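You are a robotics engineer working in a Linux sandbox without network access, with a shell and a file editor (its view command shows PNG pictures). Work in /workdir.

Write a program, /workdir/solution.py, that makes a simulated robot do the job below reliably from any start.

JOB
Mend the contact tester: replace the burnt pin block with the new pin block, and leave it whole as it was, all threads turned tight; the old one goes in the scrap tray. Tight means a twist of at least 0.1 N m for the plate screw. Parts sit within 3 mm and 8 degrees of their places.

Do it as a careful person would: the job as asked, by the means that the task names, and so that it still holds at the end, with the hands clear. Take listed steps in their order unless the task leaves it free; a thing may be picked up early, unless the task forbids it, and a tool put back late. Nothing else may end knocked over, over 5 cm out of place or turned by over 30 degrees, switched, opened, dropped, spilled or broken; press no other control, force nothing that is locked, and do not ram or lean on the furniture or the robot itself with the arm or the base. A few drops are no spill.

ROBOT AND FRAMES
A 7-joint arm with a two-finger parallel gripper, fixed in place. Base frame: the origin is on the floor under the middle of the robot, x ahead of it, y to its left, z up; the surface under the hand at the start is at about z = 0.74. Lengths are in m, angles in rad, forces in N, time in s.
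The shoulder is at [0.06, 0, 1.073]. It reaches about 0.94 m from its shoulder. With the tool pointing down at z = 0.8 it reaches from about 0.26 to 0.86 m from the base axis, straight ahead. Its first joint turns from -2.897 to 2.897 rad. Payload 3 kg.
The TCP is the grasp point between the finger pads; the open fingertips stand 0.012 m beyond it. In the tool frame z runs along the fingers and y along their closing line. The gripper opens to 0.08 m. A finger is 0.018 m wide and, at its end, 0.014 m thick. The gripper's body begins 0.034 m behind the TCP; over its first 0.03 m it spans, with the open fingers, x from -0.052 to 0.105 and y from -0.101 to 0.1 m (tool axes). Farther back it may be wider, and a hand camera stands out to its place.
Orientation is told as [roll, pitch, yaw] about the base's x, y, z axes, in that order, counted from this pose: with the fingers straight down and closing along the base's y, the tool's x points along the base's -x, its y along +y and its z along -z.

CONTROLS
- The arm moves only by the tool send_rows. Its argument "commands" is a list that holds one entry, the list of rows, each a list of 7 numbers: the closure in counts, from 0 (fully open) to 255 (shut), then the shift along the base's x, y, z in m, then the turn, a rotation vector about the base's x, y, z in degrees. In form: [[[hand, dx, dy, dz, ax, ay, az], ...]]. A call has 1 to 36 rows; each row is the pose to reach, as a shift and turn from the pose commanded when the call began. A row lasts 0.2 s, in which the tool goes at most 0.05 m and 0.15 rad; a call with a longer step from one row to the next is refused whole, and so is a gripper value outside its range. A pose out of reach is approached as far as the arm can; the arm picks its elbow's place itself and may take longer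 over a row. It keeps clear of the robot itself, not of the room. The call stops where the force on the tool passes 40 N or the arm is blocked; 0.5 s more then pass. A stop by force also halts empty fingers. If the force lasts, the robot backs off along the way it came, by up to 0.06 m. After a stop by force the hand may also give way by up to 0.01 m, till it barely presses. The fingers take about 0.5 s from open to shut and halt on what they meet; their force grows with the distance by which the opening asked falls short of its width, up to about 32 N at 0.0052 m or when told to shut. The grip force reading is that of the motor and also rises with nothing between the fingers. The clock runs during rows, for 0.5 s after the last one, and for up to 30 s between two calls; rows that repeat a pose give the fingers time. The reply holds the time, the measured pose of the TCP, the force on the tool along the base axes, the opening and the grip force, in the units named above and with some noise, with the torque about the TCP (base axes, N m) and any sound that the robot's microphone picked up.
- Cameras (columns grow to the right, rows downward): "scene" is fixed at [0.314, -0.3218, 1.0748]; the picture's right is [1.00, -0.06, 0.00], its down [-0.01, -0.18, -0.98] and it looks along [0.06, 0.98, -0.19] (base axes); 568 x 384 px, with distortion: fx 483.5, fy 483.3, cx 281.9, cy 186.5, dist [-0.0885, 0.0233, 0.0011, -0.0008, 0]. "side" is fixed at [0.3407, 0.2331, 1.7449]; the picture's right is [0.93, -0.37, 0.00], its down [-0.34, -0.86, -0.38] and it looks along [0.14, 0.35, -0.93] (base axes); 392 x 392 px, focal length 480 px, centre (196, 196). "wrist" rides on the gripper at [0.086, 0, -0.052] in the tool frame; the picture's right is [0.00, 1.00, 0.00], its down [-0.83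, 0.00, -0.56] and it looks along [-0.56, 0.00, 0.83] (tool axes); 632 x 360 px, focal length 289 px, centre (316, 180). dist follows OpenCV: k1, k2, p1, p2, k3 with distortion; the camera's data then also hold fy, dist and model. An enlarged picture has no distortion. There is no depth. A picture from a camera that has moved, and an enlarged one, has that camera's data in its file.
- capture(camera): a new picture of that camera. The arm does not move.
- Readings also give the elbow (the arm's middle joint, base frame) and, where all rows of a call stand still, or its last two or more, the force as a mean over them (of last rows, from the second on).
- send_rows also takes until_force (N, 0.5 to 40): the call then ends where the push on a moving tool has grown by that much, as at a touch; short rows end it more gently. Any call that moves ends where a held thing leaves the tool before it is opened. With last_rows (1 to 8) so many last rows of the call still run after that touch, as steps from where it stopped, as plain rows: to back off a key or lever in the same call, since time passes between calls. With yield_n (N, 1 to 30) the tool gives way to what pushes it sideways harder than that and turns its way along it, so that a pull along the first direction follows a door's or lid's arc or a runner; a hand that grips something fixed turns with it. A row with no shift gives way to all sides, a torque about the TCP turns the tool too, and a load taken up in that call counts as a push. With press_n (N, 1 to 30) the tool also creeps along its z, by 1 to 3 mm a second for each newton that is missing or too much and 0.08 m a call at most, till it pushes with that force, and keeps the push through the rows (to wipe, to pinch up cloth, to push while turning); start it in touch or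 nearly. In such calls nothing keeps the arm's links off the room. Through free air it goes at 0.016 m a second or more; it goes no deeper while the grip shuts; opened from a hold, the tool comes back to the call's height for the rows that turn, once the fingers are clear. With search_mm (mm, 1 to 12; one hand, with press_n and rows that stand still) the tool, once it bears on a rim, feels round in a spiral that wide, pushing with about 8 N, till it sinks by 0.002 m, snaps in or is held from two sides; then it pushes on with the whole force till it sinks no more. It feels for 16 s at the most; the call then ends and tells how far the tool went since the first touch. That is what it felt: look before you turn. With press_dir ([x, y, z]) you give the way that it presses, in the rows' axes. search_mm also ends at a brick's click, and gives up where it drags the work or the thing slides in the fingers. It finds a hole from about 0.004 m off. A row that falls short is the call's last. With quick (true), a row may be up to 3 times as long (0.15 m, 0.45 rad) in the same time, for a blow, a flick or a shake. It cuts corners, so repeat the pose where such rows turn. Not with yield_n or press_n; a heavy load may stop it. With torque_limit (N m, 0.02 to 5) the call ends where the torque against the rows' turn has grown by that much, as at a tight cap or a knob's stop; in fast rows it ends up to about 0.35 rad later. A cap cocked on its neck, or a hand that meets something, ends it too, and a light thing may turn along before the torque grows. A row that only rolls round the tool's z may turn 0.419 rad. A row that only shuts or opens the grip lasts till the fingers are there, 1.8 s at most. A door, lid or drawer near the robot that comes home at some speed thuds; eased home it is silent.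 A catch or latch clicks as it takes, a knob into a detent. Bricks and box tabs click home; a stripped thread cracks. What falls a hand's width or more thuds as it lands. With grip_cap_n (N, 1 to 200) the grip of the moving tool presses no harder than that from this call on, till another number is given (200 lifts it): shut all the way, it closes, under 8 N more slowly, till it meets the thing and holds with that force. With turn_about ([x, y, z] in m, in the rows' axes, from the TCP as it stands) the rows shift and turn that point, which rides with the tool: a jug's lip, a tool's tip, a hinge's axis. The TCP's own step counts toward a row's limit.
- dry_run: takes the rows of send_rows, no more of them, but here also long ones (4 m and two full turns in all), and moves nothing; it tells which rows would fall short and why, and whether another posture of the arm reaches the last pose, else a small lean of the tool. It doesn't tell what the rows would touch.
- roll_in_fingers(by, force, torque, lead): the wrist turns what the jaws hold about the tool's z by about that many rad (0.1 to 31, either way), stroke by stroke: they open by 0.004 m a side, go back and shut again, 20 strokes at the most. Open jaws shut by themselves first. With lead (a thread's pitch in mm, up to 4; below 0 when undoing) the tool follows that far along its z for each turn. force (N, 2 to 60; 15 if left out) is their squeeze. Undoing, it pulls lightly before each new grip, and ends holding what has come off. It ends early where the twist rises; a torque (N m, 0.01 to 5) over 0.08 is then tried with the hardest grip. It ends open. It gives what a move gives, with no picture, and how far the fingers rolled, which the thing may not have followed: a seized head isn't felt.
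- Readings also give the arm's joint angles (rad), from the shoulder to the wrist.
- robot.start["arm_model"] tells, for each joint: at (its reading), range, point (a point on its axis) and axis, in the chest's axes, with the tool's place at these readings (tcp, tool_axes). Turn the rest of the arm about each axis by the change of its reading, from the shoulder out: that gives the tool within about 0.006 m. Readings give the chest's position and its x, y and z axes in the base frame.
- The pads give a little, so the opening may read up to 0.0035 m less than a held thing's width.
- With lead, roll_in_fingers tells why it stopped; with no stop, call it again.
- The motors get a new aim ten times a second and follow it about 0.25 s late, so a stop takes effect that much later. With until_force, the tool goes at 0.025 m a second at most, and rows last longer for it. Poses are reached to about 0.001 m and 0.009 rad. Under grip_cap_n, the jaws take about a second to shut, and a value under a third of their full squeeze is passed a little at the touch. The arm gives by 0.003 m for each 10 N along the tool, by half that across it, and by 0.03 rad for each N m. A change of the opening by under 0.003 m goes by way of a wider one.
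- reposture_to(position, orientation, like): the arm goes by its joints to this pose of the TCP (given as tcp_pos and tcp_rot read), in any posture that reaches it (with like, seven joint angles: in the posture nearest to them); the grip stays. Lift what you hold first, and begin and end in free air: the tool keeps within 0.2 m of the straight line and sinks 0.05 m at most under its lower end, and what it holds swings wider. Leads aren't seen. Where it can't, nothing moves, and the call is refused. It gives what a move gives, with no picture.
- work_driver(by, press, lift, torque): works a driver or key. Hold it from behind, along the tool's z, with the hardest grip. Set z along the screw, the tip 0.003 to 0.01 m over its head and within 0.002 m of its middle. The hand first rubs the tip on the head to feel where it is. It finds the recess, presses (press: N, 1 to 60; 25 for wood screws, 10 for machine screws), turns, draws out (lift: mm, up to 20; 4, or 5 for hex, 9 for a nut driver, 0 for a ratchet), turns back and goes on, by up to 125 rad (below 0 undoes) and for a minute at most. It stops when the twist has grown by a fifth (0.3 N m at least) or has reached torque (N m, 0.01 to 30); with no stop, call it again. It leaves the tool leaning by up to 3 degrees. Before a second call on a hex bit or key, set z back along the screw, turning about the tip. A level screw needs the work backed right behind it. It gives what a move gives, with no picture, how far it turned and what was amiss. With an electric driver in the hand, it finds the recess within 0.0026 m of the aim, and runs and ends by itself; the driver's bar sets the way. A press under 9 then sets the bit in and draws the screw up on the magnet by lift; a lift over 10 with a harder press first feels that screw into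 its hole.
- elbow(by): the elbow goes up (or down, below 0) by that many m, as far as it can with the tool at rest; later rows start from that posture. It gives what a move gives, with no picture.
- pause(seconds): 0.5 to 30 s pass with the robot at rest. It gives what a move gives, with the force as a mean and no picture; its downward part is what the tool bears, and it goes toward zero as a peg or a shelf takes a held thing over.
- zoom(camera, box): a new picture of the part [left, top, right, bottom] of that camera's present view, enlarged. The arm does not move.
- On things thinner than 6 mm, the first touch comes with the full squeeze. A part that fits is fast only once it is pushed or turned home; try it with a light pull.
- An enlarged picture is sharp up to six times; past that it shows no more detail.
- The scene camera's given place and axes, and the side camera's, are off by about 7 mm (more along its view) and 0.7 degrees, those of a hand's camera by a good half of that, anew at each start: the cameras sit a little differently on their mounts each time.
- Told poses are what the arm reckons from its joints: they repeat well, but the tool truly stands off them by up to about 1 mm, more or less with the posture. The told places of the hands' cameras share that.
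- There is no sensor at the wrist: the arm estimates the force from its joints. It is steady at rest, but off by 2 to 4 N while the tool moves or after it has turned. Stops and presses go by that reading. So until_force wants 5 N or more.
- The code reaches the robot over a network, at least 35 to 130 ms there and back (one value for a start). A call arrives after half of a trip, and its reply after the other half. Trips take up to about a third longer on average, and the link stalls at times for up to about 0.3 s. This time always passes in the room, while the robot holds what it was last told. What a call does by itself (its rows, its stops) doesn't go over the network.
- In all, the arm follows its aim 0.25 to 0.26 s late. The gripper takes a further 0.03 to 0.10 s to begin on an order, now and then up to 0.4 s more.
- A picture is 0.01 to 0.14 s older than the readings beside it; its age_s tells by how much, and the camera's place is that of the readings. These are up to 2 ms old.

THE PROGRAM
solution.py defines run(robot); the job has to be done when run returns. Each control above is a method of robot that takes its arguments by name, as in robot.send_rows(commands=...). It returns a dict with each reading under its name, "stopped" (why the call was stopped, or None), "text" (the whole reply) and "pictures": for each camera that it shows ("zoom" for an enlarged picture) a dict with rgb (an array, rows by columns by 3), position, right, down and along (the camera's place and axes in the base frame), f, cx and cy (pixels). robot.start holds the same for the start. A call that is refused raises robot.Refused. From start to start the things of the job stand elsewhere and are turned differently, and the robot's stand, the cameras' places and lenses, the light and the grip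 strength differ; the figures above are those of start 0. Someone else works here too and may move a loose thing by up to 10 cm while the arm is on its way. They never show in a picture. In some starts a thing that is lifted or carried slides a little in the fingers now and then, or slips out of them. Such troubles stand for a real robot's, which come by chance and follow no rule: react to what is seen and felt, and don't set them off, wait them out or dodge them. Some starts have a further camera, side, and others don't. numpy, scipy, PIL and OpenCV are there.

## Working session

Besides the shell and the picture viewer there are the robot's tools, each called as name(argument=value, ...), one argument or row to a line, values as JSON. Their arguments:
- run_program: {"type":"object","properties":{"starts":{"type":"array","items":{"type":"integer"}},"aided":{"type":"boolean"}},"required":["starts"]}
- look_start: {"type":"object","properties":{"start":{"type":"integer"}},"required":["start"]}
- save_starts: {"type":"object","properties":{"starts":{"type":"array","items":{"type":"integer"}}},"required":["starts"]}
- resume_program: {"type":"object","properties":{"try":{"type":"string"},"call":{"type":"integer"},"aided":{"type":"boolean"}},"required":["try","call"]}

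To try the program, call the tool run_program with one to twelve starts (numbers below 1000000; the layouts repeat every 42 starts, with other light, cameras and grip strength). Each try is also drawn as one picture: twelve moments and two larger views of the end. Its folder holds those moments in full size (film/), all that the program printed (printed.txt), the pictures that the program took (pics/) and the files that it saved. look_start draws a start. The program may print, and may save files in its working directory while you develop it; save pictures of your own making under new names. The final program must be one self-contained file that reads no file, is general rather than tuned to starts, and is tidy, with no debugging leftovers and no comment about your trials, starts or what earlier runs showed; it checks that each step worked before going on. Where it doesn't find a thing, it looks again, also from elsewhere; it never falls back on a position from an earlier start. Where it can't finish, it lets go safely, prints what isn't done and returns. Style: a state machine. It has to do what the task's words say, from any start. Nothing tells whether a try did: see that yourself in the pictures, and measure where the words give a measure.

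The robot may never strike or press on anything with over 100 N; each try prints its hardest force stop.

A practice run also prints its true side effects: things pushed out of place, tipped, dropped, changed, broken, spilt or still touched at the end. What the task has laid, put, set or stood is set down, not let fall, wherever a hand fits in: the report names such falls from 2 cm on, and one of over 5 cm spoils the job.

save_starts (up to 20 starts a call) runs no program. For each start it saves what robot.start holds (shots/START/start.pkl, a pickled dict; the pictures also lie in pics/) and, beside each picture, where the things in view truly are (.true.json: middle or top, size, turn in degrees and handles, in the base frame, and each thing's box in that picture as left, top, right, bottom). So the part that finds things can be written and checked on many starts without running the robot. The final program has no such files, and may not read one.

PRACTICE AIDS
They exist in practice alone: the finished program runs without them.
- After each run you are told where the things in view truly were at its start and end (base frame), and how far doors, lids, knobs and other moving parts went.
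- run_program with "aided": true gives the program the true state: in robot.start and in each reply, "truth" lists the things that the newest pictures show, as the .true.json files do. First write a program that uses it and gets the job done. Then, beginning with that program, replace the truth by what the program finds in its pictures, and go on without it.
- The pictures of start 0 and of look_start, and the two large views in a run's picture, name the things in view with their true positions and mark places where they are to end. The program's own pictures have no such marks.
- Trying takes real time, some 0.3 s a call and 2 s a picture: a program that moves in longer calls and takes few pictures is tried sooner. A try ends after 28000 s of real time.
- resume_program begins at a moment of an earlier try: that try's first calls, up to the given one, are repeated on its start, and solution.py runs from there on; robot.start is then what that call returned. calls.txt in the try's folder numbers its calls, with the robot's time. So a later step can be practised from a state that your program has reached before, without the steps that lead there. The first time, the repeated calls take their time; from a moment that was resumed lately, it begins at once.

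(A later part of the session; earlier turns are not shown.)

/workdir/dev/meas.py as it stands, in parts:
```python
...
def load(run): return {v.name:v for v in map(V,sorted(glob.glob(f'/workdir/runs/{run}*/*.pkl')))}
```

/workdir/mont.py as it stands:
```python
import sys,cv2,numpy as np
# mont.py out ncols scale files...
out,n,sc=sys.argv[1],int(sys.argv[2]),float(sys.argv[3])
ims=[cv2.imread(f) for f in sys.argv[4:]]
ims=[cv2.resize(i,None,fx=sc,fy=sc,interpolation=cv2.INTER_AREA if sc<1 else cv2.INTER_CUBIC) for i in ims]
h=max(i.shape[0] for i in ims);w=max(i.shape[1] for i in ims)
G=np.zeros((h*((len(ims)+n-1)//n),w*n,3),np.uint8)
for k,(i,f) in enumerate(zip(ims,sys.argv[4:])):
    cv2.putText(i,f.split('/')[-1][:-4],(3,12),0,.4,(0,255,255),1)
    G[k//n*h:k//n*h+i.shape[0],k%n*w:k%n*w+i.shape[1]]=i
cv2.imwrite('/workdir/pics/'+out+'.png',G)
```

View /workdir/pics/a.png

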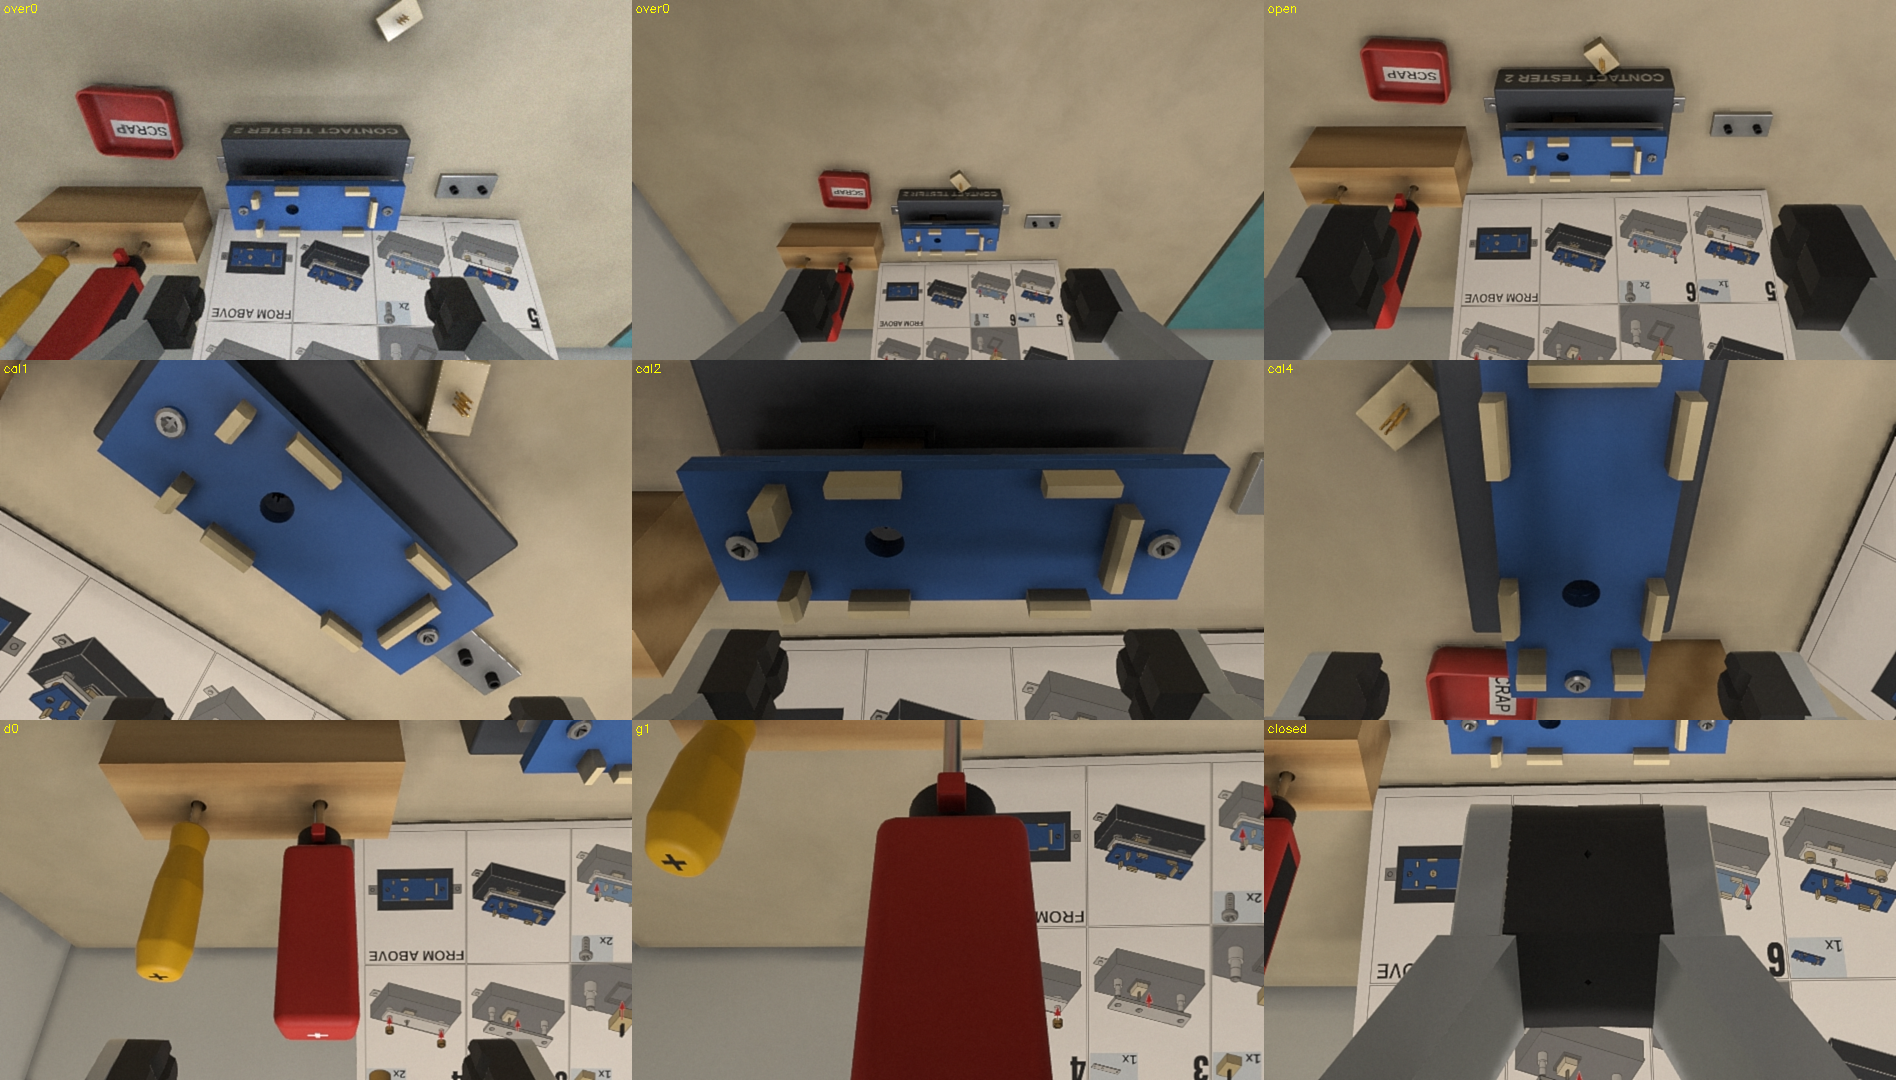

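View /workdir/pics/b.png

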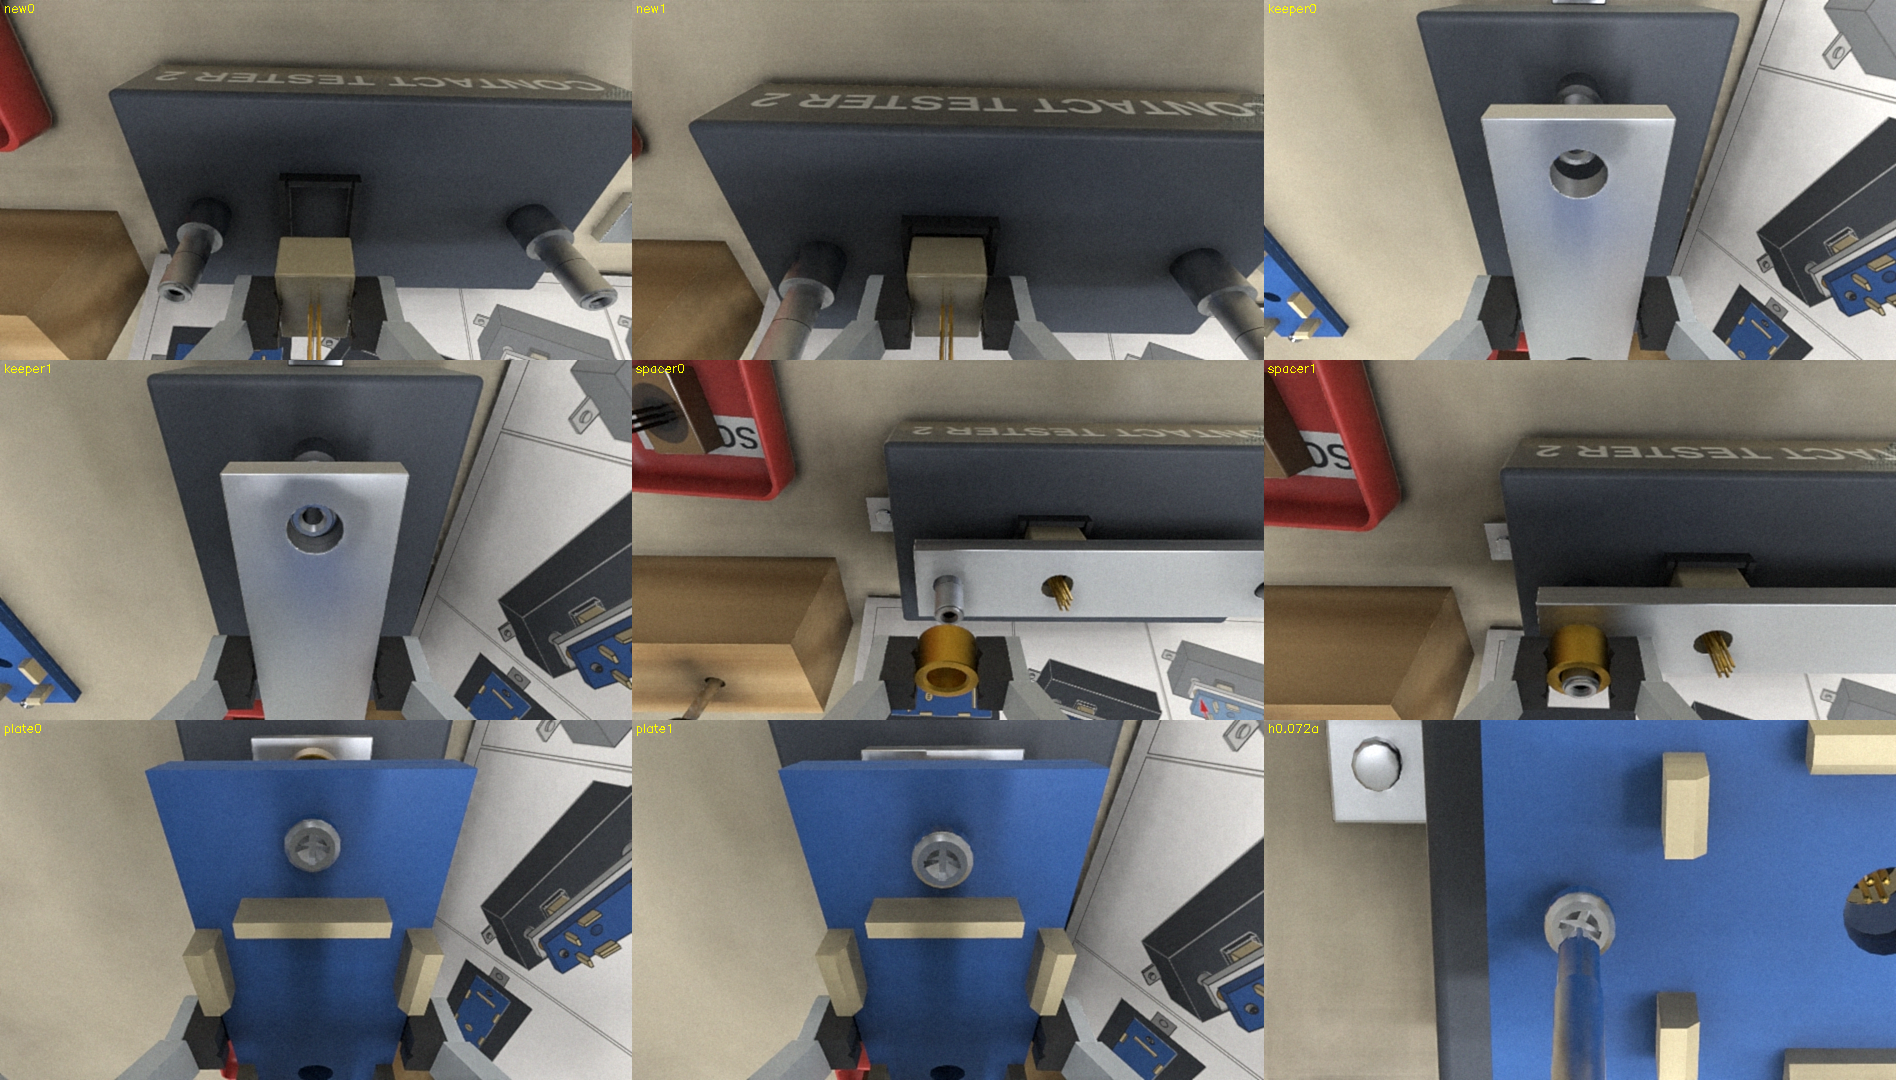

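```bash
cd /workdir; ls runs/012_start4/pics | head -8; cat runs/012_start4/pics/$(ls runs/012_start4/pics | grep json | head -1) | head -c 600; echo; python -c "
import pickle
d=pickle.load(open('shots/0/start.pkl','rb'));print(d['arm_model']);print({k:v for k,v in d.items() if k not in('pictures','arm_model','text')})"; tail -18 runs/012_start4/printed.txt | cut -c1-170; echo; tail -42 runs/011_start37/printed.txt | cut -c1-150
```

```text
000_scene.json
000_scene.png
000_side.json
000_side.png
000_wrist.json
000_wrist.png
002_wrist.json
002_wrist.png
{"position": [-0.2915, 0.6482, 1.0697], "right": [-0.1513, -0.9885, 0.0], "down": [-0.1418, 0.0217, -0.9897], "along": [0.9783, -0.1497, -0.1434], "f": 483.5, "cx": 281.9, "cy": 186.5, "fy": 483.3, "dist": [-0.0885, 0.0233, 0.0011, -0.0008, 0], "model": "radial", "age_s": 0.068}
{'at': [1.05331, -0.28903, 0.49672, 2.36475, 0.15795, 1.03795, 1.45037], 'range': [[-2.86234, 2.86234], [-1.72788, 1.72788], [-2.86234, 2.86234], [0.10472, 3.03687], [-2.86234, 2.86234], [-0.57596, 3.12414], [-3.64774, 2.07694]], 'point': [[0.06, 0.0, 0.0], [0.06, 0.0, 0.0], [0.0154, -0.0783, 0.3029], [0.0157, 0.0016, 0.3236], [0.047, 0.3726, 0.1987], [0.047, 0.3726, 0.1987], [0.0575, 0.46, 0.0917]], 'axis': [[0.0, 0.0, 1.0], [-0.8691, 0.4946, 0.0], [-0.141, -0.2478, 0.9585], [-0.99, 0.0379, -0.1358], [0.1025, 0.8553, -0.5079], [-0.9929, 0.1187, -0.0004], [0.0004, 0.0001, -1.0]], 'slides': [False, False, False, False, False, False, False], 'tcp': [0.0575, 0.46, -0.0083], 'tool_axes': [[-1.0, -0.0013, -0.0004], [-0.0013, 1.0, 0.0001], [0.0004, 0.0001, -1.0]]}
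{'stopped': None, 'time_s': 0.0, 'tcp_pos': [0.0574, 0.4601, 1.0648], 'tcp_rot': [0.0, 0.0, 0.002], 'ft_force': [0.0, 0.0, 0.0], 'wrist_torque': [0.0, 0.0, 0.0], 'opening': 0.08, 'grip_force': 0.0, 'joint angles': [1.054, -0.29, 0.497, 2.365, 0.157, 1.038, 1.45], 'elbow': [0.0161, 0.002, 1.3969], 'chest position': [0.0, -0.0001, 1.073], 'chest axes': [[1.0, 0.0004, 0.0], [-0.0004, 1.0, 0.0], [0.0, 0.0, 1.0]]}
 55.6 [0.0718 0.0003 1.0337] [  0.  -27.8  90. ] F [-2.3  1.8 -2.9] T -0.14 o 0.042 39.1   
still 56.9 [0.0718 0.0003 1.0339] [  0.  -27.8  90. ] F [-1.8  2.1 -2.8] T -0.11 o 0.042 39.3   
    electric cross screw [0.0713 0.0025 0.986 ] {'yaw': -44.0, 'tilt': 1}
    electric cross screw [ 0.0713 -0.0004  0.882 ] {'now': 0.0}
press5 59.2 [ 0.0722 -0.0001  1.0294] [ -0.1 -28.1  90. ] F [1.4 2.3 0.3] T -0.03 o 0.042 39.3   
press5 61.3 [0.0723 0.     1.0294] [ -0.1 -28.   90. ] F [0.9 2.5 1.6] T -0.06 o 0.042 39.5   
press12 63.5 [ 0.0726 -0.0005  1.0319] [ -0.  -28.2  89.9] F [-0.2  2.6 11.3] T -0.13 o 0.042 38.9   
press12 65.7 [0.0725 0.     1.0354] [ -0.1 -28.1  90. ] F [-0.   1.4  9.7] T -0.1 o 0.042 39.3   
press12 67.8 [ 0.0726 -0.0001  1.0354] [ -0.1 -28.1  90. ] F [0.3 2.  8.9] T -0.09 o 0.042 38.8   
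press12 70.0 [ 0.0728 -0.0004  1.0354] [  0.  -28.2  90. ] F [-0.1  2.7  8. ] T -0.09 o 0.042 39.1   
press12 72.1 [ 0.0725 -0.0004  1.0354] [ -0.1 -28.2  90. ] F [0.4 2.3 9.9] T -0.08 o 0.042 39.2   
press12 74.3 [ 0.0727 -0.0004  1.0354] [  0.  -28.1  90. ] F [-0.1  2.8  9.1] T -0.1 o 0.042 39.5   
press12 76.5 [ 0.0727 -0.0004  1.0354] [  0.  -28.1  90. ] F [-0.1  2.8  8. ] T -0.1 o 0.042 39.7   
press12 78.6 [ 0.0727 -0.0004  1.0354] [  0.  -28.1  90. ] F [-0.4  2.3  9.1] T -0.08 o 0.042 38.6   
 80.6 [ 0.0722 -0.0004  1.0499] [ -0.  -27.8  90. ] F [-1.2  3.  -4.1] T -0.14 o 0.042 39.0   
    plate screw [-0.0722  0.0004  0.822 ] {'yaw': -45.0, 'tilt': 0}
    electric cross screw [0.0721 0.0018 1.002 ] {'yaw': -45.0, 'tilt': 1}
    electric cross screw [ 0.0713 -0.0004  0.898 ] {'now': 9359.0}

 187.4 [ 0.0717 -0.0003  1.0793] [-0.   0.1 89.9] F [ 1.5 -3.2 -2.2] T -0.13 o 0.0418 28.1   
 188.3 [0.0716 0.0001 1.0408] [-0.   0.1 89.9] F [ 0.2 -2.9 -2.5] T -0.08 o 0.0418 27.7   
drive 220.7 [0.0736 0.0013 1.0155] [ 0.5  0.3 90. ] F [ 0.1 -1.2 -4.8] T -0.1 o 0.0418 28.3 the force on the tool passed its limit at 40 N (the readin
    plate screw [-0.0721 -0.0001  0.828 ] {'yaw': 133.0, 'tilt': 0}
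    plate screw [ 0.0722 -0.0001  0.822 ] {'yaw': -143.0, 'tilt': 0}
    electric cross screw [0.0729 0.0049 0.984 ] {'yaw': 135.0, 'tilt': 2}
    electric cross screw [0.0722 0.0013 0.88  ] {'now': 9795.6}
still 222.2 [0.0739 0.0013 1.0167] [ 0.5  0.4 90. ] F [ 0.3 -1.8 -1.7] T -0.04 o 0.0418 28.1   
still 223.6 [0.0739 0.0013 1.0167] [ 0.5  0.4 90. ] F [ 0.4 -1.9 -1.8] T -0.06 o 0.0418 27.8   
press5 225.3 [0.0738 0.0017 1.0151] [ 0.5  0.4 90. ] F [ 0.8 -2.3  0.9] T 0.01 o 0.0418 27.7   
press5 227.1 [0.0739 0.0016 1.0148] [ 0.5  0.4 90. ] F [ 0.7 -2.   3.3] T 0.06 o 0.0418 28.1   
press12 228.9 [0.074  0.0021 1.0156] [ 0.5  0.3 90.2] F [ 0.4 -3.4 11.6] T 0.02 o 0.0418 28.7   
press12 229.6 [0.0738 0.0022 1.0148] [ 0.4  0.4 90.1] F [ 2.2 -2.3 -1.5] T 0.07 o 0.0418 28.8 stopped in row 1: the force on the tool passed its limit
press12 231.3 [0.074  0.0023 1.0148] [ 0.5  0.4 90.1] F [ 1.7 -1.1  0. ] T 0.01 o 0.0418 27.5 stopped in row 6: the force on the tool passed its limit
press12 233.2 [0.0736 0.0033 1.0158] [ 0.5  0.4 90.4] F [ 1.4 -1.4  0.7] T 0.02 o 0.0418 27.8 stopped in row 6: the force on the tool passed its limit
    plate screw [-0.0721 -0.0001  0.828 ] {'yaw': 133.0, 'tilt': 0}
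    plate screw [ 0.0722 -0.0001  0.822 ] {'yaw': -160.0, 'tilt': 0}
    electric cross screw [0.0729 0.0063 0.983 ] {'yaw': 136.0, 'tilt': 2}
    electric cross screw [0.0729 0.0021 0.879 ] {'now': 9275.3}
 234.9 [0.0733 0.0032 1.0455] [ 0.5  0.6 90.4] F [-0.2 -1.2 -3.3] T -0.16 o 0.0418 27.9   
 237.2 [-0.0721 -0.0004  1.0794] [ 0.   0.1 90.2] F [ 0.6 -3.1 -2.7] T -0.09 o 0.0418 28.1   
 239.2 [-0.0723 -0.0013  1.0377] [ 0.   0.1 90.2] F [ 1.6 -2.3 -2.4] T -0.02 o 0.0418 27.9   
still 240.5 [-0.0721 -0.0013  1.0377] [ 0.   0.1 90.2] F [ 1.5 -2.3 -2.4] T -0.05 o 0.0418 28.3   
press5 244.1 [-0.0723 -0.0008  1.0239] [ 0.   0.1 90.2] F [ 0.9 -1.2  0.9] T -0.03 o 0.0418 28.3   
press7 247.7 [-0.0719 -0.0006  1.0215] [-0.  -0.6 90.2] F [0.8 0.5 2. ] T -0.01 o 0.0418 27.5   
press12 251.2 [-0.0719 -0.0006  1.018 ] [-0.1 -0.5 90.2] F [1.8 0.2 6.7] T 0.13 o 0.0418 27.4   
press12 254.8 [-0.0723 -0.0011  1.0149] [-0.1 -0.3 90.3] F [ 2.  -1.8  7.8] T 0.11 o 0.042 28.1   
press12 258.4 [-0.0725 -0.0014  1.0148] [-0.2 -0.1 90.3] F [ 2.  -2.   7.8] T 0.28 o 0.0418 28.0   
press12 260.4 [-0.0725 -0.0013  1.0154] [-0.2 -0.1 90.9] F [ 1.8 -1.3 -0.6] T -0.01 o 0.0418 28.0 stopped in row 5: the force on the tool passed its l
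press12 262.0 [-0.0725 -0.0011  1.0145] [-0.2  0.  91. ] F [ 2.3 -2.3 -1.5] T 0.04 o 0.0418 27.8 stopped in row 6: the force on the tool passed its li
press12 264.2 [-0.0719 -0.0011  1.0145] [-0.1  0.  91. ] F [ 2.5 -2.3 -1.4] T 0.05 o 0.0418 27.7 stopped in row 8: the force on the tool passed its li
    plate screw [-0.0721 -0.0001  0.822 ] {'yaw': 35.0, 'tilt': 0}
    plate screw [ 0.0722 -0.0001  0.822 ] {'yaw': -160.0, 'tilt': 0}
    electric cross screw [-0.0728  0.0021  0.982 ] {'yaw': 136.0, 'tilt': 1}
    electric cross screw [-0.0721  0.0013  0.878 ] {'now': 5652.7}
```

```bash
cd /workdir; python mont.py a 3 1 runs/004_start37/{hand0,hand1,b0,b1,d1,d3}.png
```

```text
(no output)
```

View /workdir/pics/a.png

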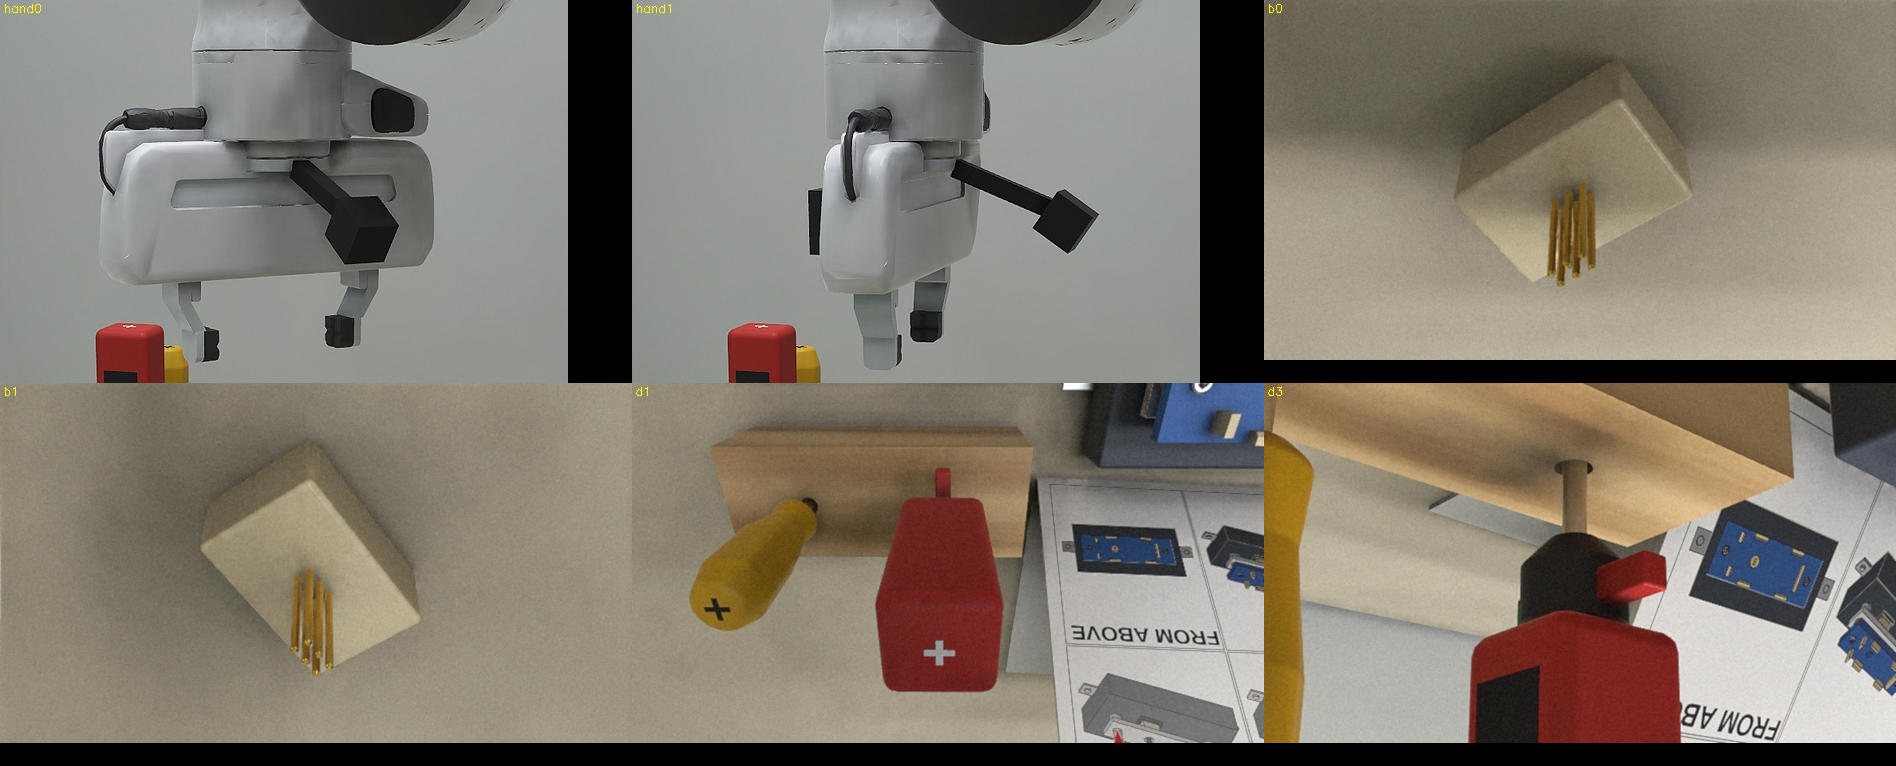

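```bash
cd /workdir; cat > src/00_head.py <<'EOF'
"""Mend the contact tester: swap its burnt pin block for the new one.

The job runs as a state machine (class Job). Things are located by fitting their edges in
the wrist camera's pictures. A pose is a 4 x 4 matrix in the base frame, lengths are in m.
"""
from functools import cached_property, lru_cache
from itertools import product

import cv2
import numpy as np
from scipy.spatial.transform import Rotation

DEG = np.pi / 180
MM = 0.001
TABLE = 0.74
SHOULDER = np.array([0.06, 0.0, 1.073])
WIDEST = 0.08


class Setback(Exception):
    """A step did not have the result it should have."""


# ---------------------------------------------------------------- poses

def shift(x=0.0, y=0.0, z=0.0):
    pose = np.eye(4)
    pose[:3, 3] = x, y, z
    return pose


def turn(x=0.0, y=0.0, z=0.0):
    pose = np.eye(4)
    pose[:3, :3] = cv2.Rodrigues(np.array([x, y, z], float))[0]
    return pose


def flat(x, y, z, yaw):
    return shift(x, y, z) @ turn(z=yaw)


def nudge(six):
    return shift(*six[:3]) @ turn(*six[3:6])


def inv(pose):
    back = np.eye(4)
    back[:3, :3] = pose[:3, :3].T
    back[:3, 3] = -pose[:3, :3].T @ pose[:3, 3]
    return back


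def apply(pose, points):
    return np.asarray(points, float) @ pose[:3, :3].T + pose[:3, 3]


def place_of(pose):
    return pose[:3, 3].copy()


def moved_to(pose, place):
    return shift(*(place - place_of(pose))) @ pose


def rotvec(pose):
    return Rotation.from_matrix(pose[:3, :3]).as_rotvec()


def yaw_of(pose):
    """The turn about the vertical that remains once the pose's lean is taken out."""
    return np.arctan2(pose[1, 0] - pose[0, 1], pose[0, 0] + pose[1, 1])


def tilt_of(pose):
    return np.arccos(np.clip(pose[2, 2], -1, 1))


def bearing_of(place):
    return np.arctan2(place[1] - SHOULDER[1], place[0] - SHOULDER[0])


def wrap(angle, period=2 * np.pi):
    return (angle + period / 2) % period - period / 2


def norm(vectors):
    return np.linalg.norm(vectors, axis=-1)


def unit(vectors):
    return vectors / (norm(vectors)[..., None] + 1e-12)


def spread(span, step):
    """Evenly spaced values from -span to span, with zero among them."""
    count = int(np.ceil(span / step - 1e-9))
    return np.linspace(-span, span, 2 * count + 1) if count else np.zeros(1)


EOF
cat > src/10_shape.py <<'EOF'
# ---------------------------------------------------------------- shapes

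class Shape:
    """A rigid thing, given in mm.

    boxes: (x0, x1, y0, y1, z0, z1, edge radius); rods: upright (x, y, radius, z0, z1);
    rings: rims of holes (x, y, radius, z, +1 if seen from above or -1 if from below);
    lines: further edges (from x, y, z, to x, y, z);
    bulk: boxes (x0, x1, y0, y1, z0, z1) that take up room but show no edges.
    """

    def __init__(self, boxes=(), rods=(), rings=(), lines=(), bulk=(), step=2.5):
        self.boxes = np.array(boxes, float).reshape(-1, 7) * MM
        self.rods = np.array(rods, float).reshape(-1, 5) * MM
        self.solids = np.vstack([self.boxes[:, :6], np.array(bulk, float).reshape(-1, 6) * MM])
        self.step = step * MM
        self.hulls = np.array([*self.solids, *[(x - r, x + r, y - r, y + r, z0, z1)
                                               for x, y, r, z0, z1 in self.rods]])
        self.low, self.high = self.hulls[:, 0::2].min(0), self.hulls[:, 1::2].max(0)
        self.middle, self.radius = (self.low + self.high) / 2, norm(self.high - self.low) / 2
        self.corners = np.array(list(product(*zip(self.low, self.high))))
        rings = np.array(rings, float).reshape(-1, 5) * [MM, MM, MM, MM, 1]
        lines = np.array(lines, float).reshape(-1, 2, 3) * MM
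        self._rims = np.array([*self._box_rims(), *self._round_rims(rings),
                               *self._line_rims(lines)]).reshape(-1, 13)
        self._flanks = np.array([(x, y, z, side * radius) for x, y, radius, z0, z1 in self.rods
                                 for z in self._along(z0, z1) for side in (1, -1)]).reshape(-1, 4)

    # A rim sample is its place, its direction, the normals of its two faces and its radius.

    def _along(self, start, end):
        count = max(2, int(np.linalg.norm(end - start) / self.step))
        return np.linspace(start, end, count + 2)[1:-1]

    def _box_rims(self):
        axes = np.eye(3)
        for box, a in product(self.boxes, range(3)):
            ends = box[:6].reshape(3, 2) + [box[6], -box[6]]
            b, c = (a + 1) % 3, (a + 2) % 3
            for along, i, j in product(self._along(*ends[a]), (0, 1), (0, 1)):
                point = axes[a] * along + axes[b] * ends[b, i] + axes[c] * ends[c, j]
                yield [*point, *axes[a], *axes[b] * (2 * i - 1), *axes[c] * (2 * j - 1), box[6]]

    def _round_rims(self, rings):
        circles = [(*ring, 0) for ring in rings]
        for x, y, radius, z0, z1 in self.rods:
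            circles += [(x, y, radius, z0, -1, 1), (x, y, radius, z1, 1, 1)]
        for x, y, radius, z, facing, outer in circles:
            count = max(16, int(2 * np.pi * radius / self.step))
            for angle in np.arange(count) * 2 * np.pi / count:
                c, s = np.cos(angle), np.sin(angle)
                yield [x + radius * c, y + radius * s, z, -s, c, 0,
                       0, 0, facing, c * outer, s * outer, 0, 0]

    def _line_rims(self, lines):
        for start, end in lines:
            for point in self._along(start, end):
                yield [*point, *unit(end - start), 0, 0, 1, 0, 0, -1, 0]

    def edges(self, eye):
        """The points and directions of the edges that face the eye."""
        point, tangent, one, two, radius = np.split(self._rims, [3, 6, 9, 12], axis=1)
        sight = unit(eye - point)
        sees_one, sees_two = (sight * one).sum(1) > 0.02, (sight * two).sum(1) > 0.02
        inner = sees_one & sees_two
        outward = unit(np.cross(tangent, sight))
        outward *= np.sign((outward * (one + two)).sum(1))[:, None]
        outward[inner] = unit(one + two)[inner]
        sharp = (sees_one | sees_two) & ~(inner & (radius[:, 0] > 1.5 * MM))
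        toward = (eye - self._flanks[:, :3]) * [1, 1, 0]
        size = self._flanks[:, 3:]
        near = np.clip(np.abs(size) / (norm(toward)[:, None] + 1e-9), 0, 1)
        across = np.cross([0, 0, 1.0], unit(toward)) * np.sqrt(1 - near ** 2)
        flank = self._flanks[:, :3] + size * across + np.abs(size) * near * unit(toward)
        flank = flank[near[:, 0] < 1]
        return (np.vstack([(point + radius * outward)[sharp], flank]),
                np.vstack([tangent[sharp], np.tile([0, 0, 1.0], (len(flank), 1))]))

    def hides(self, eye, points, grow):
        """Which of the points lie behind this shape, seen from the eye."""
        ray = eye - points
        ray = np.where(np.abs(ray) < 1e-9, 1e-9, ray)
        hidden = np.zeros(len(points), bool)
        for box in self.boxes:
            margin = grow - 0.45 * box[6]
            low, high = (box[0:6:2] - margin - points) / ray, (box[1:6:2] + margin - points) / ray
            enter, leave = np.minimum(low, high).max(1), np.maximum(low, high).min(1)
            hidden |= (enter < leave) & (leave > 0) & (enter < 1)
        for x, y, radius, z0, z1 in self.rods:
            offset = points[:, :2] - [x, y]
            a, b = (ray[:, :2] ** 2).sum(1), (ray[:, :2] * offset).sum(1)
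            square = b * b - a * ((offset ** 2).sum(1) - (radius + grow) ** 2)
            root = np.sqrt(np.maximum(square, 0))
            ends = (np.array([[z0 - grow], [z1 + grow]]) - points[:, 2]) / ray[:, 2]
            enter = np.maximum((-b - root) / a, ends.min(0))
            leave = np.minimum((-b + root) / a, ends.max(0))
            hidden |= (square > 0) & (enter < leave) & (leave > 0) & (enter < 1)
        return hidden

    def distance(self, points):
        """How far each point is from the shape; zero or less inside it."""
        nearest = np.full(len(points), np.inf)
        for box in self.solids:
            outside = np.maximum(box[0::2] - points, points - box[1::2])
            nearest = np.minimum(nearest, norm(np.maximum(outside, 0)) + np.minimum(outside.max(1), 0))
        for x, y, radius, z0, z1 in self.rods:
            outside = np.column_stack([norm(points[:, :2] - [x, y]) - radius,
                                       np.maximum(z0 - points[:, 2], points[:, 2] - z1)])
            nearest = np.minimum(nearest, norm(np.maximum(outside, 0)) + np.minimum(outside.max(1), 0))
        return nearest

    @lru_cache(maxsize=None)
    def skin(self, spacing):
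        """Points spread over the shape's surface."""
        def ticks(low, high):
            return np.linspace(low, high, int(np.ceil((high - low) / spacing)) + 1)

        points = []
        for box in self.solids:
            grid = np.array(list(product(*[ticks(*ends) for ends in box.reshape(3, 2)])))
            points += list(grid[((grid == box[0::2]) | (grid == box[1::2])).any(1)])
        for x, y, radius, z0, z1 in self.rods:
            points += [(x + radius * np.cos(arc / radius), y + radius * np.sin(arc / radius), z)
                       for arc, z in product(ticks(0, 2 * np.pi * radius), ticks(z0, z1))]
        return np.array(points)


EOF
cat > src/20_hand.py <<'EOF'
# ---------------------------------------------------------------- the hand and its reach

DOWN = np.diag([-1.0, 1.0, -1.0, 1.0])
CAMERA_PITCH = 34.22 * DEG
CAMERA_PLACE = np.array([0.0864, 0.0, -0.0517])
PALM = Shape(bulk=[(-29, 29, -102, 102, -105, -35), (-52, -29, -40, 40, -85, -42),
                   (76, 112, -14, 14, -84, -45), (29, 90, -6, 6, -100, -68)])
WRIST = Shape(rods=[(0, 0, 75, -140, -105), (0, 0, 55, -280, -140)])


@lru_cache(maxsize=None)
def fingers(opening_mm):
    inner = opening_mm / 2
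    return Shape([(-half, half, *sorted([side * inner, side * (inner + thick)]), z0, z1, 0)
                  for half, thick, z0, z1 in [(9, 14, -6, 12), (10, 21, -18, -6), (11, 27, -35, -18)]
                  for side in (1, -1)])


def hand_spheres(opening):
    """The hand as points in the tool frame, each with the room that it needs round it."""
    parts = [(fingers(round(opening / MM)).skin(5 * MM), 0.0),
             (PALM.skin(10 * MM), 5 * MM), (WRIST.skin(20 * MM), 12 * MM)]
    return (np.vstack([points for points, _ in parts]),
            np.concatenate([np.full(len(points), room) for points, room in parts]))


def hand_pose(place, yaw, tilt=0.0):
    """Fingers down, camera behind as seen along the yaw; a tilt points the fingers ahead."""
    return flat(*place, yaw) @ turn(y=-tilt) @ DOWN


def camera_pose(place, yaw, pitch):
    """The hand pose that puts the camera at a place, looking ahead by pitch from straight down."""
    return hand_pose(place, yaw, pitch + CAMERA_PITCH) @ shift(*-CAMERA_PLACE)


def hand_yaw(pose):
    """The hand's yaw, counted the way round that the last joint can turn."""
    middle = bearing_of(place_of(pose)) + 45 * DEG
    return middle + wrap(yaw_of(pose @ DOWN) - middle)


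def in_reach(pose, spare=0.0):
    shoulder = apply(inv(pose), SHOULDER) + [0, 0, 0.207]
    stretch = np.hypot(norm(shoulder[:2]) - 0.088, shoulder[2])
    twist = hand_yaw(pose) - bearing_of(place_of(pose))
    return 0.24 < stretch < 0.7175 - spare and -100 * DEG < twist < 190 * DEG


def between(start, end, fractions):
    """Poses on the straight way from one hand pose to another."""
    def split(pose):
        yaw = hand_yaw(pose)
        return np.array([*place_of(pose), yaw, *rotvec(turn(z=-yaw) @ pose @ DOWN)])

    first, last = split(start), split(end)
    return [flat(*mix[:4]) @ turn(*mix[4:]) @ DOWN for mix in first + np.outer(fractions, last - first)]


def steps_between(start, end, stride, swing):
    middle = between(start, end, [0.5])[0]
    angle = norm(rotvec(inv(start) @ middle)) + norm(rotvec(inv(middle) @ end))
    return max(1, int(np.ceil(max(norm(place_of(end) - place_of(start)) / stride, angle / swing))))


class Arm:
    """Moves the arm and keeps its latest readings."""

    ROW_TIME = 0.2
    MOST_ROWS = 36

    def __init__(self, robot):
        self.robot = robot
        self.read(robot.start)
        self.gap = self.opening

    def read(self, reply):
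        self.pose = shift(*reply["tcp_pos"]) @ turn(*Rotation.from_euler(
            "xyz", reply["tcp_rot"]).as_rotvec()) @ DOWN
        self.force = np.array(reply["ft_force"], float)
        self.twist = reply["wrist_torque"][2]
        self.opening = reply["opening"]
        self.stopped = reply.get("stopped")
        return reply

    def send(self, poses, **options):
        """Runs through the poses, one to a row. Tells whether it got to the last one."""
        closure = round(255 * (1 - np.clip(self.gap / WIDEST, 0, 1)))
        for first in range(0, len(poses), self.MOST_ROWS):
            rows = [[closure, *(place_of(pose) - place_of(self.pose)).tolist(),
                     *(rotvec(pose @ inv(self.pose)) / DEG).tolist()]
                    for pose in poses[first:first + self.MOST_ROWS]]
            self.read(self.robot.send_rows(commands=[rows], **options))
            if self.stopped:
                return False
        return True

    def follow(self, waypoints, speed):
        """Goes from waypoint to waypoint, starting and ending each leg gently."""
        poses = [self.pose]
        for end in waypoints:
            count = steps_between(poses[-1], end, speed * self.ROW_TIME, 0.12)
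            pace = np.cumsum([0.5] + [1] * (count - 1) + [0.5])
            poses += between(poses[-1], end, pace / pace[-1])
        return self.send(poses[1:])

    def feel(self, end, speed, force):
        """Goes slowly to a pose, or as far as a touch."""
        count = steps_between(self.pose, end, speed * self.ROW_TIME, 0.1)
        return self.send(between(self.pose, end, np.arange(1, count + 1) / count), until_force=force)

    def grip(self, gap):
        self.gap = gap
        self.send([self.pose] * 2)

    def press(self, force, rows, **options):
        return self.send([self.pose] * rows, press_n=force, press_dir=[0, 0, -1], **options)


EOF
cat > dev/collect1.py <<'EOF'
import pickle, time
def run(robot):
    t0=time.time()
    arm=Arm(robot); out={}
    def shot(name,box=None):
        r=robot.zoom(camera='wrist',box=box) if box else robot.capture(camera='wrist')
        arm.read(r); p=r['pictures']['zoom' if box else 'wrist']
        out[name]=dict(picture=p,tool=arm.pose,opening=arm.opening,truth=r.get('truth'),joints=r['joint angles']); return r
    def go(p):
        ok=arm.follow([p],.2); e=inv(p)@arm.pose
        if not ok or norm(e[:3,3])>.001 or norm(rotvec(e))>.01: print('off',arm.stopped,np.round(e[:3,3]/MM,1),np.round(rotvec(e)/DEG,1))
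    for b in (45*DEG,0):
        go(camera_pose((.06+.56*np.cos(b),.56*np.sin(b),1.18),b,10*DEG)); r=shot('s%d'%round(b/DEG))
        t=[t for t in r['truth'] if t['name']=='nest plate']
        if t and abs(t[0]['yaw']+90-b/DEG)<5: break
    T=flat(*t[0]['centre'][:2],0,t[0]['yaw']*DEG); y=yaw_of(T)+90*DEG; out['T']=T
    go(camera_pose(apply(T,(0,-.13,1.17)),y,-5*DEG)); shot('front')
    arm.gap=.002
    go(camera_pose(apply(T,(0,-.15,1.17)),y,24*DEG)); shot('back')
    arm.gap=.08
    c=apply(T,(0,0,.828))
    for i,(dy,d,pitch,lead) in enumerate([(0,.17,5,5),(-45,.16,-20,3),(0,.15,-30,3),(90,.17,-30,3),(135,.16,-30,3)]):
        a=y+dy*DEG; pt=-pitch*DEG if pitch<0 else pitch*DEG
        tilt=[35,0,0,0,0][i]*DEG
        p=hand_pose(c,a,tilt)
        look=CAMERA_PITCH-lead*DEG
        p=p@shift(*-(CAMERA_PLACE+d*np.array([-np.sin(look),0,np.cos(look)])))
        print(i,np.round(apply(inv(T),place_of(p))/MM),in_reach(p))
        if i==0: continue
        if i==1: go(moved_to(p,apply(T,(0,-.1,1.05))))
        go(p); shot('cal%d'%i,[92,40,540,295])
    pickle.dump(out,open('all.pkl','wb')); print('real',time.time()-t0,r['time_s'])
EOF
python - <<'EOF'
exec(open('src/00_head.py').read()+open('src/10_shape.py').read()+open('src/20_hand.py').read())
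np.set_printoptions(precision=3,suppress=True)
p=hand_pose((0.5,0,1),0,0); print(p, p[:3,:3]@[-.5624,0,.8269], apply(p,CAMERA_PLACE))
p=hand_pose((0.5,0,1),0,30*DEG); print(p[:3,2], p[:3,:3]@[-.5624,0,.8269], apply(p,CAMERA_PLACE))
print(hand_spheres(.04)[0].shape)
EOF
```

```text
[[-1.   0.   0.   0.5]
 [ 0.   1.   0.   0. ]
 [ 0.   0.  -1.   1. ]
 [ 0.   0.   0.   1. ]] [ 0.562  0.    -0.827] [0.414 0.    1.052]
[ 0.5    0.    -0.866] [ 0.901  0.    -0.435] [0.399 0.    1.002]
(1878, 3)
```

```bash
cd /workdir; sed -i 's/pitch + CAMERA_PITCH/pitch - CAMERA_PITCH/' src/20_hand.py
cat > dev/collect1.py <<'EOF'
import pickle, time
def run(robot):
    t0=time.time()
    arm=Arm(robot); out={}
    def shot(name,box=None):
        r=robot.zoom(camera='wrist',box=box) if box else robot.capture(camera='wrist')
        arm.read(r); p=r['pictures']['zoom' if box else 'wrist']
        out[name]=dict(picture=p,tool=arm.pose,opening=arm.opening,truth=r.get('truth'),joints=r['joint angles']); return r
    def go(p):
        ok=arm.follow([p],.2); e=inv(p)@arm.pose
        if not ok or norm(e[:3,3])>.001 or norm(rotvec(e))>.01: print('off',arm.stopped,np.round(e[:3,3]/MM,1),np.round(rotvec(e)/DEG,1))
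    for b in (45*DEG,0):
        go(camera_pose((.06+.45*np.cos(b),.45*np.sin(b),1.18),b,28*DEG)); r=shot('s%d'%round(b/DEG))
        t=[t for t in r['truth'] if t['name']=='nest plate']
        if t and abs(t[0]['yaw']+90-b/DEG)<5: break
    T=flat(*t[0]['centre'][:2],0,t[0]['yaw']*DEG); y=yaw_of(T)+90*DEG; out['T']=T
    go(camera_pose(apply(T,(0,-.2,1.17)),y,10*DEG)); shot('front')
    arm.gap=.002
    go(camera_pose(apply(T,(0,-.14,1.17)),y,30*DEG)); shot('back')
    arm.gap=.08
    c=apply(T,(0,0,.822))
    for i,(dy,d,tilt) in enumerate([(0,.19,25),(-50,.18,0),(0,.16,0),(90,.18,-25),(125,.19,0)]):
        p=hand_pose(c,y+dy*DEG,tilt*DEG)
        look=CAMERA_PITCH-3*DEG
        p=p@shift(*-(CAMERA_PLACE+d*np.array([-np.sin(look),0,np.cos(look)])))
        if not in_reach(p): print(i,np.round(apply(inv(T),place_of(p))/MM),in_reach(p)); continue
        go(p); shot('cal%d'%i,[92,40,540,295])
    pickle.dump(out,open('all.pkl','wb')); print('real',time.time()-t0,r['time_s'])
EOF
cat src/00_head.py src/10_shape.py src/20_hand.py dev/collect1.py > solution.py
python - <<'EOF'
exec(open('solution.py').read())
np.set_printoptions(precision=3,suppress=True)
T=flat(.585,.578,0,-45*DEG);y=45*DEG;c=apply(T,(0,0,.822))
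for i,(dy,d,tilt) in enumerate([(0,.19,25),(-50,.18,0),(0,.16,0),(90,.18,-25),(125,.19,0)]):
        p=hand_pose(c,y+dy*DEG,tilt*DEG)
        look=CAMERA_PITCH-3*DEG
        p=p@shift(*-(CAMERA_PLACE+d*np.array([-np.sin(look),0,np.cos(look)])))
        H=apply(inv(T)@p,hand_spheres(.08)[0])
        print(i,np.round(apply(inv(T),place_of(p))/MM),in_reach(p),H.min(0),H.max(0),(.078+(H[:,2]-.74)*.3-H[:,1]).min())
print(in_reach(camera_pose(apply(T,(0,-.2,1.17)),y,10*DEG)),in_reach(camera_pose(apply(T,(0,-.14,1.17)),y,30*DEG)))
EOF
```

```text
0 [ -0. -58. 917.] True [-0.102 -0.226  0.903] [ 0.102 -0.028  1.194] 0.17360949540822676
1 [ -5.  -4. 924.] True [-0.1   -0.101  0.912] [0.082 0.092 1.204] 0.051426863462383565
2 [ -0.   3. 907.] True [-0.102 -0.109  0.895] [0.102 0.078 1.187] 0.08117089136225376
3 [-37.   0. 918.] True [-0.205 -0.102  0.903] [0.046 0.102 1.195] 0.03511046680950927
4 [ 10.   7. 933.] True [-0.072 -0.093  0.921] [0.11  0.107 1.213] 0.039218359900805924
True True
```

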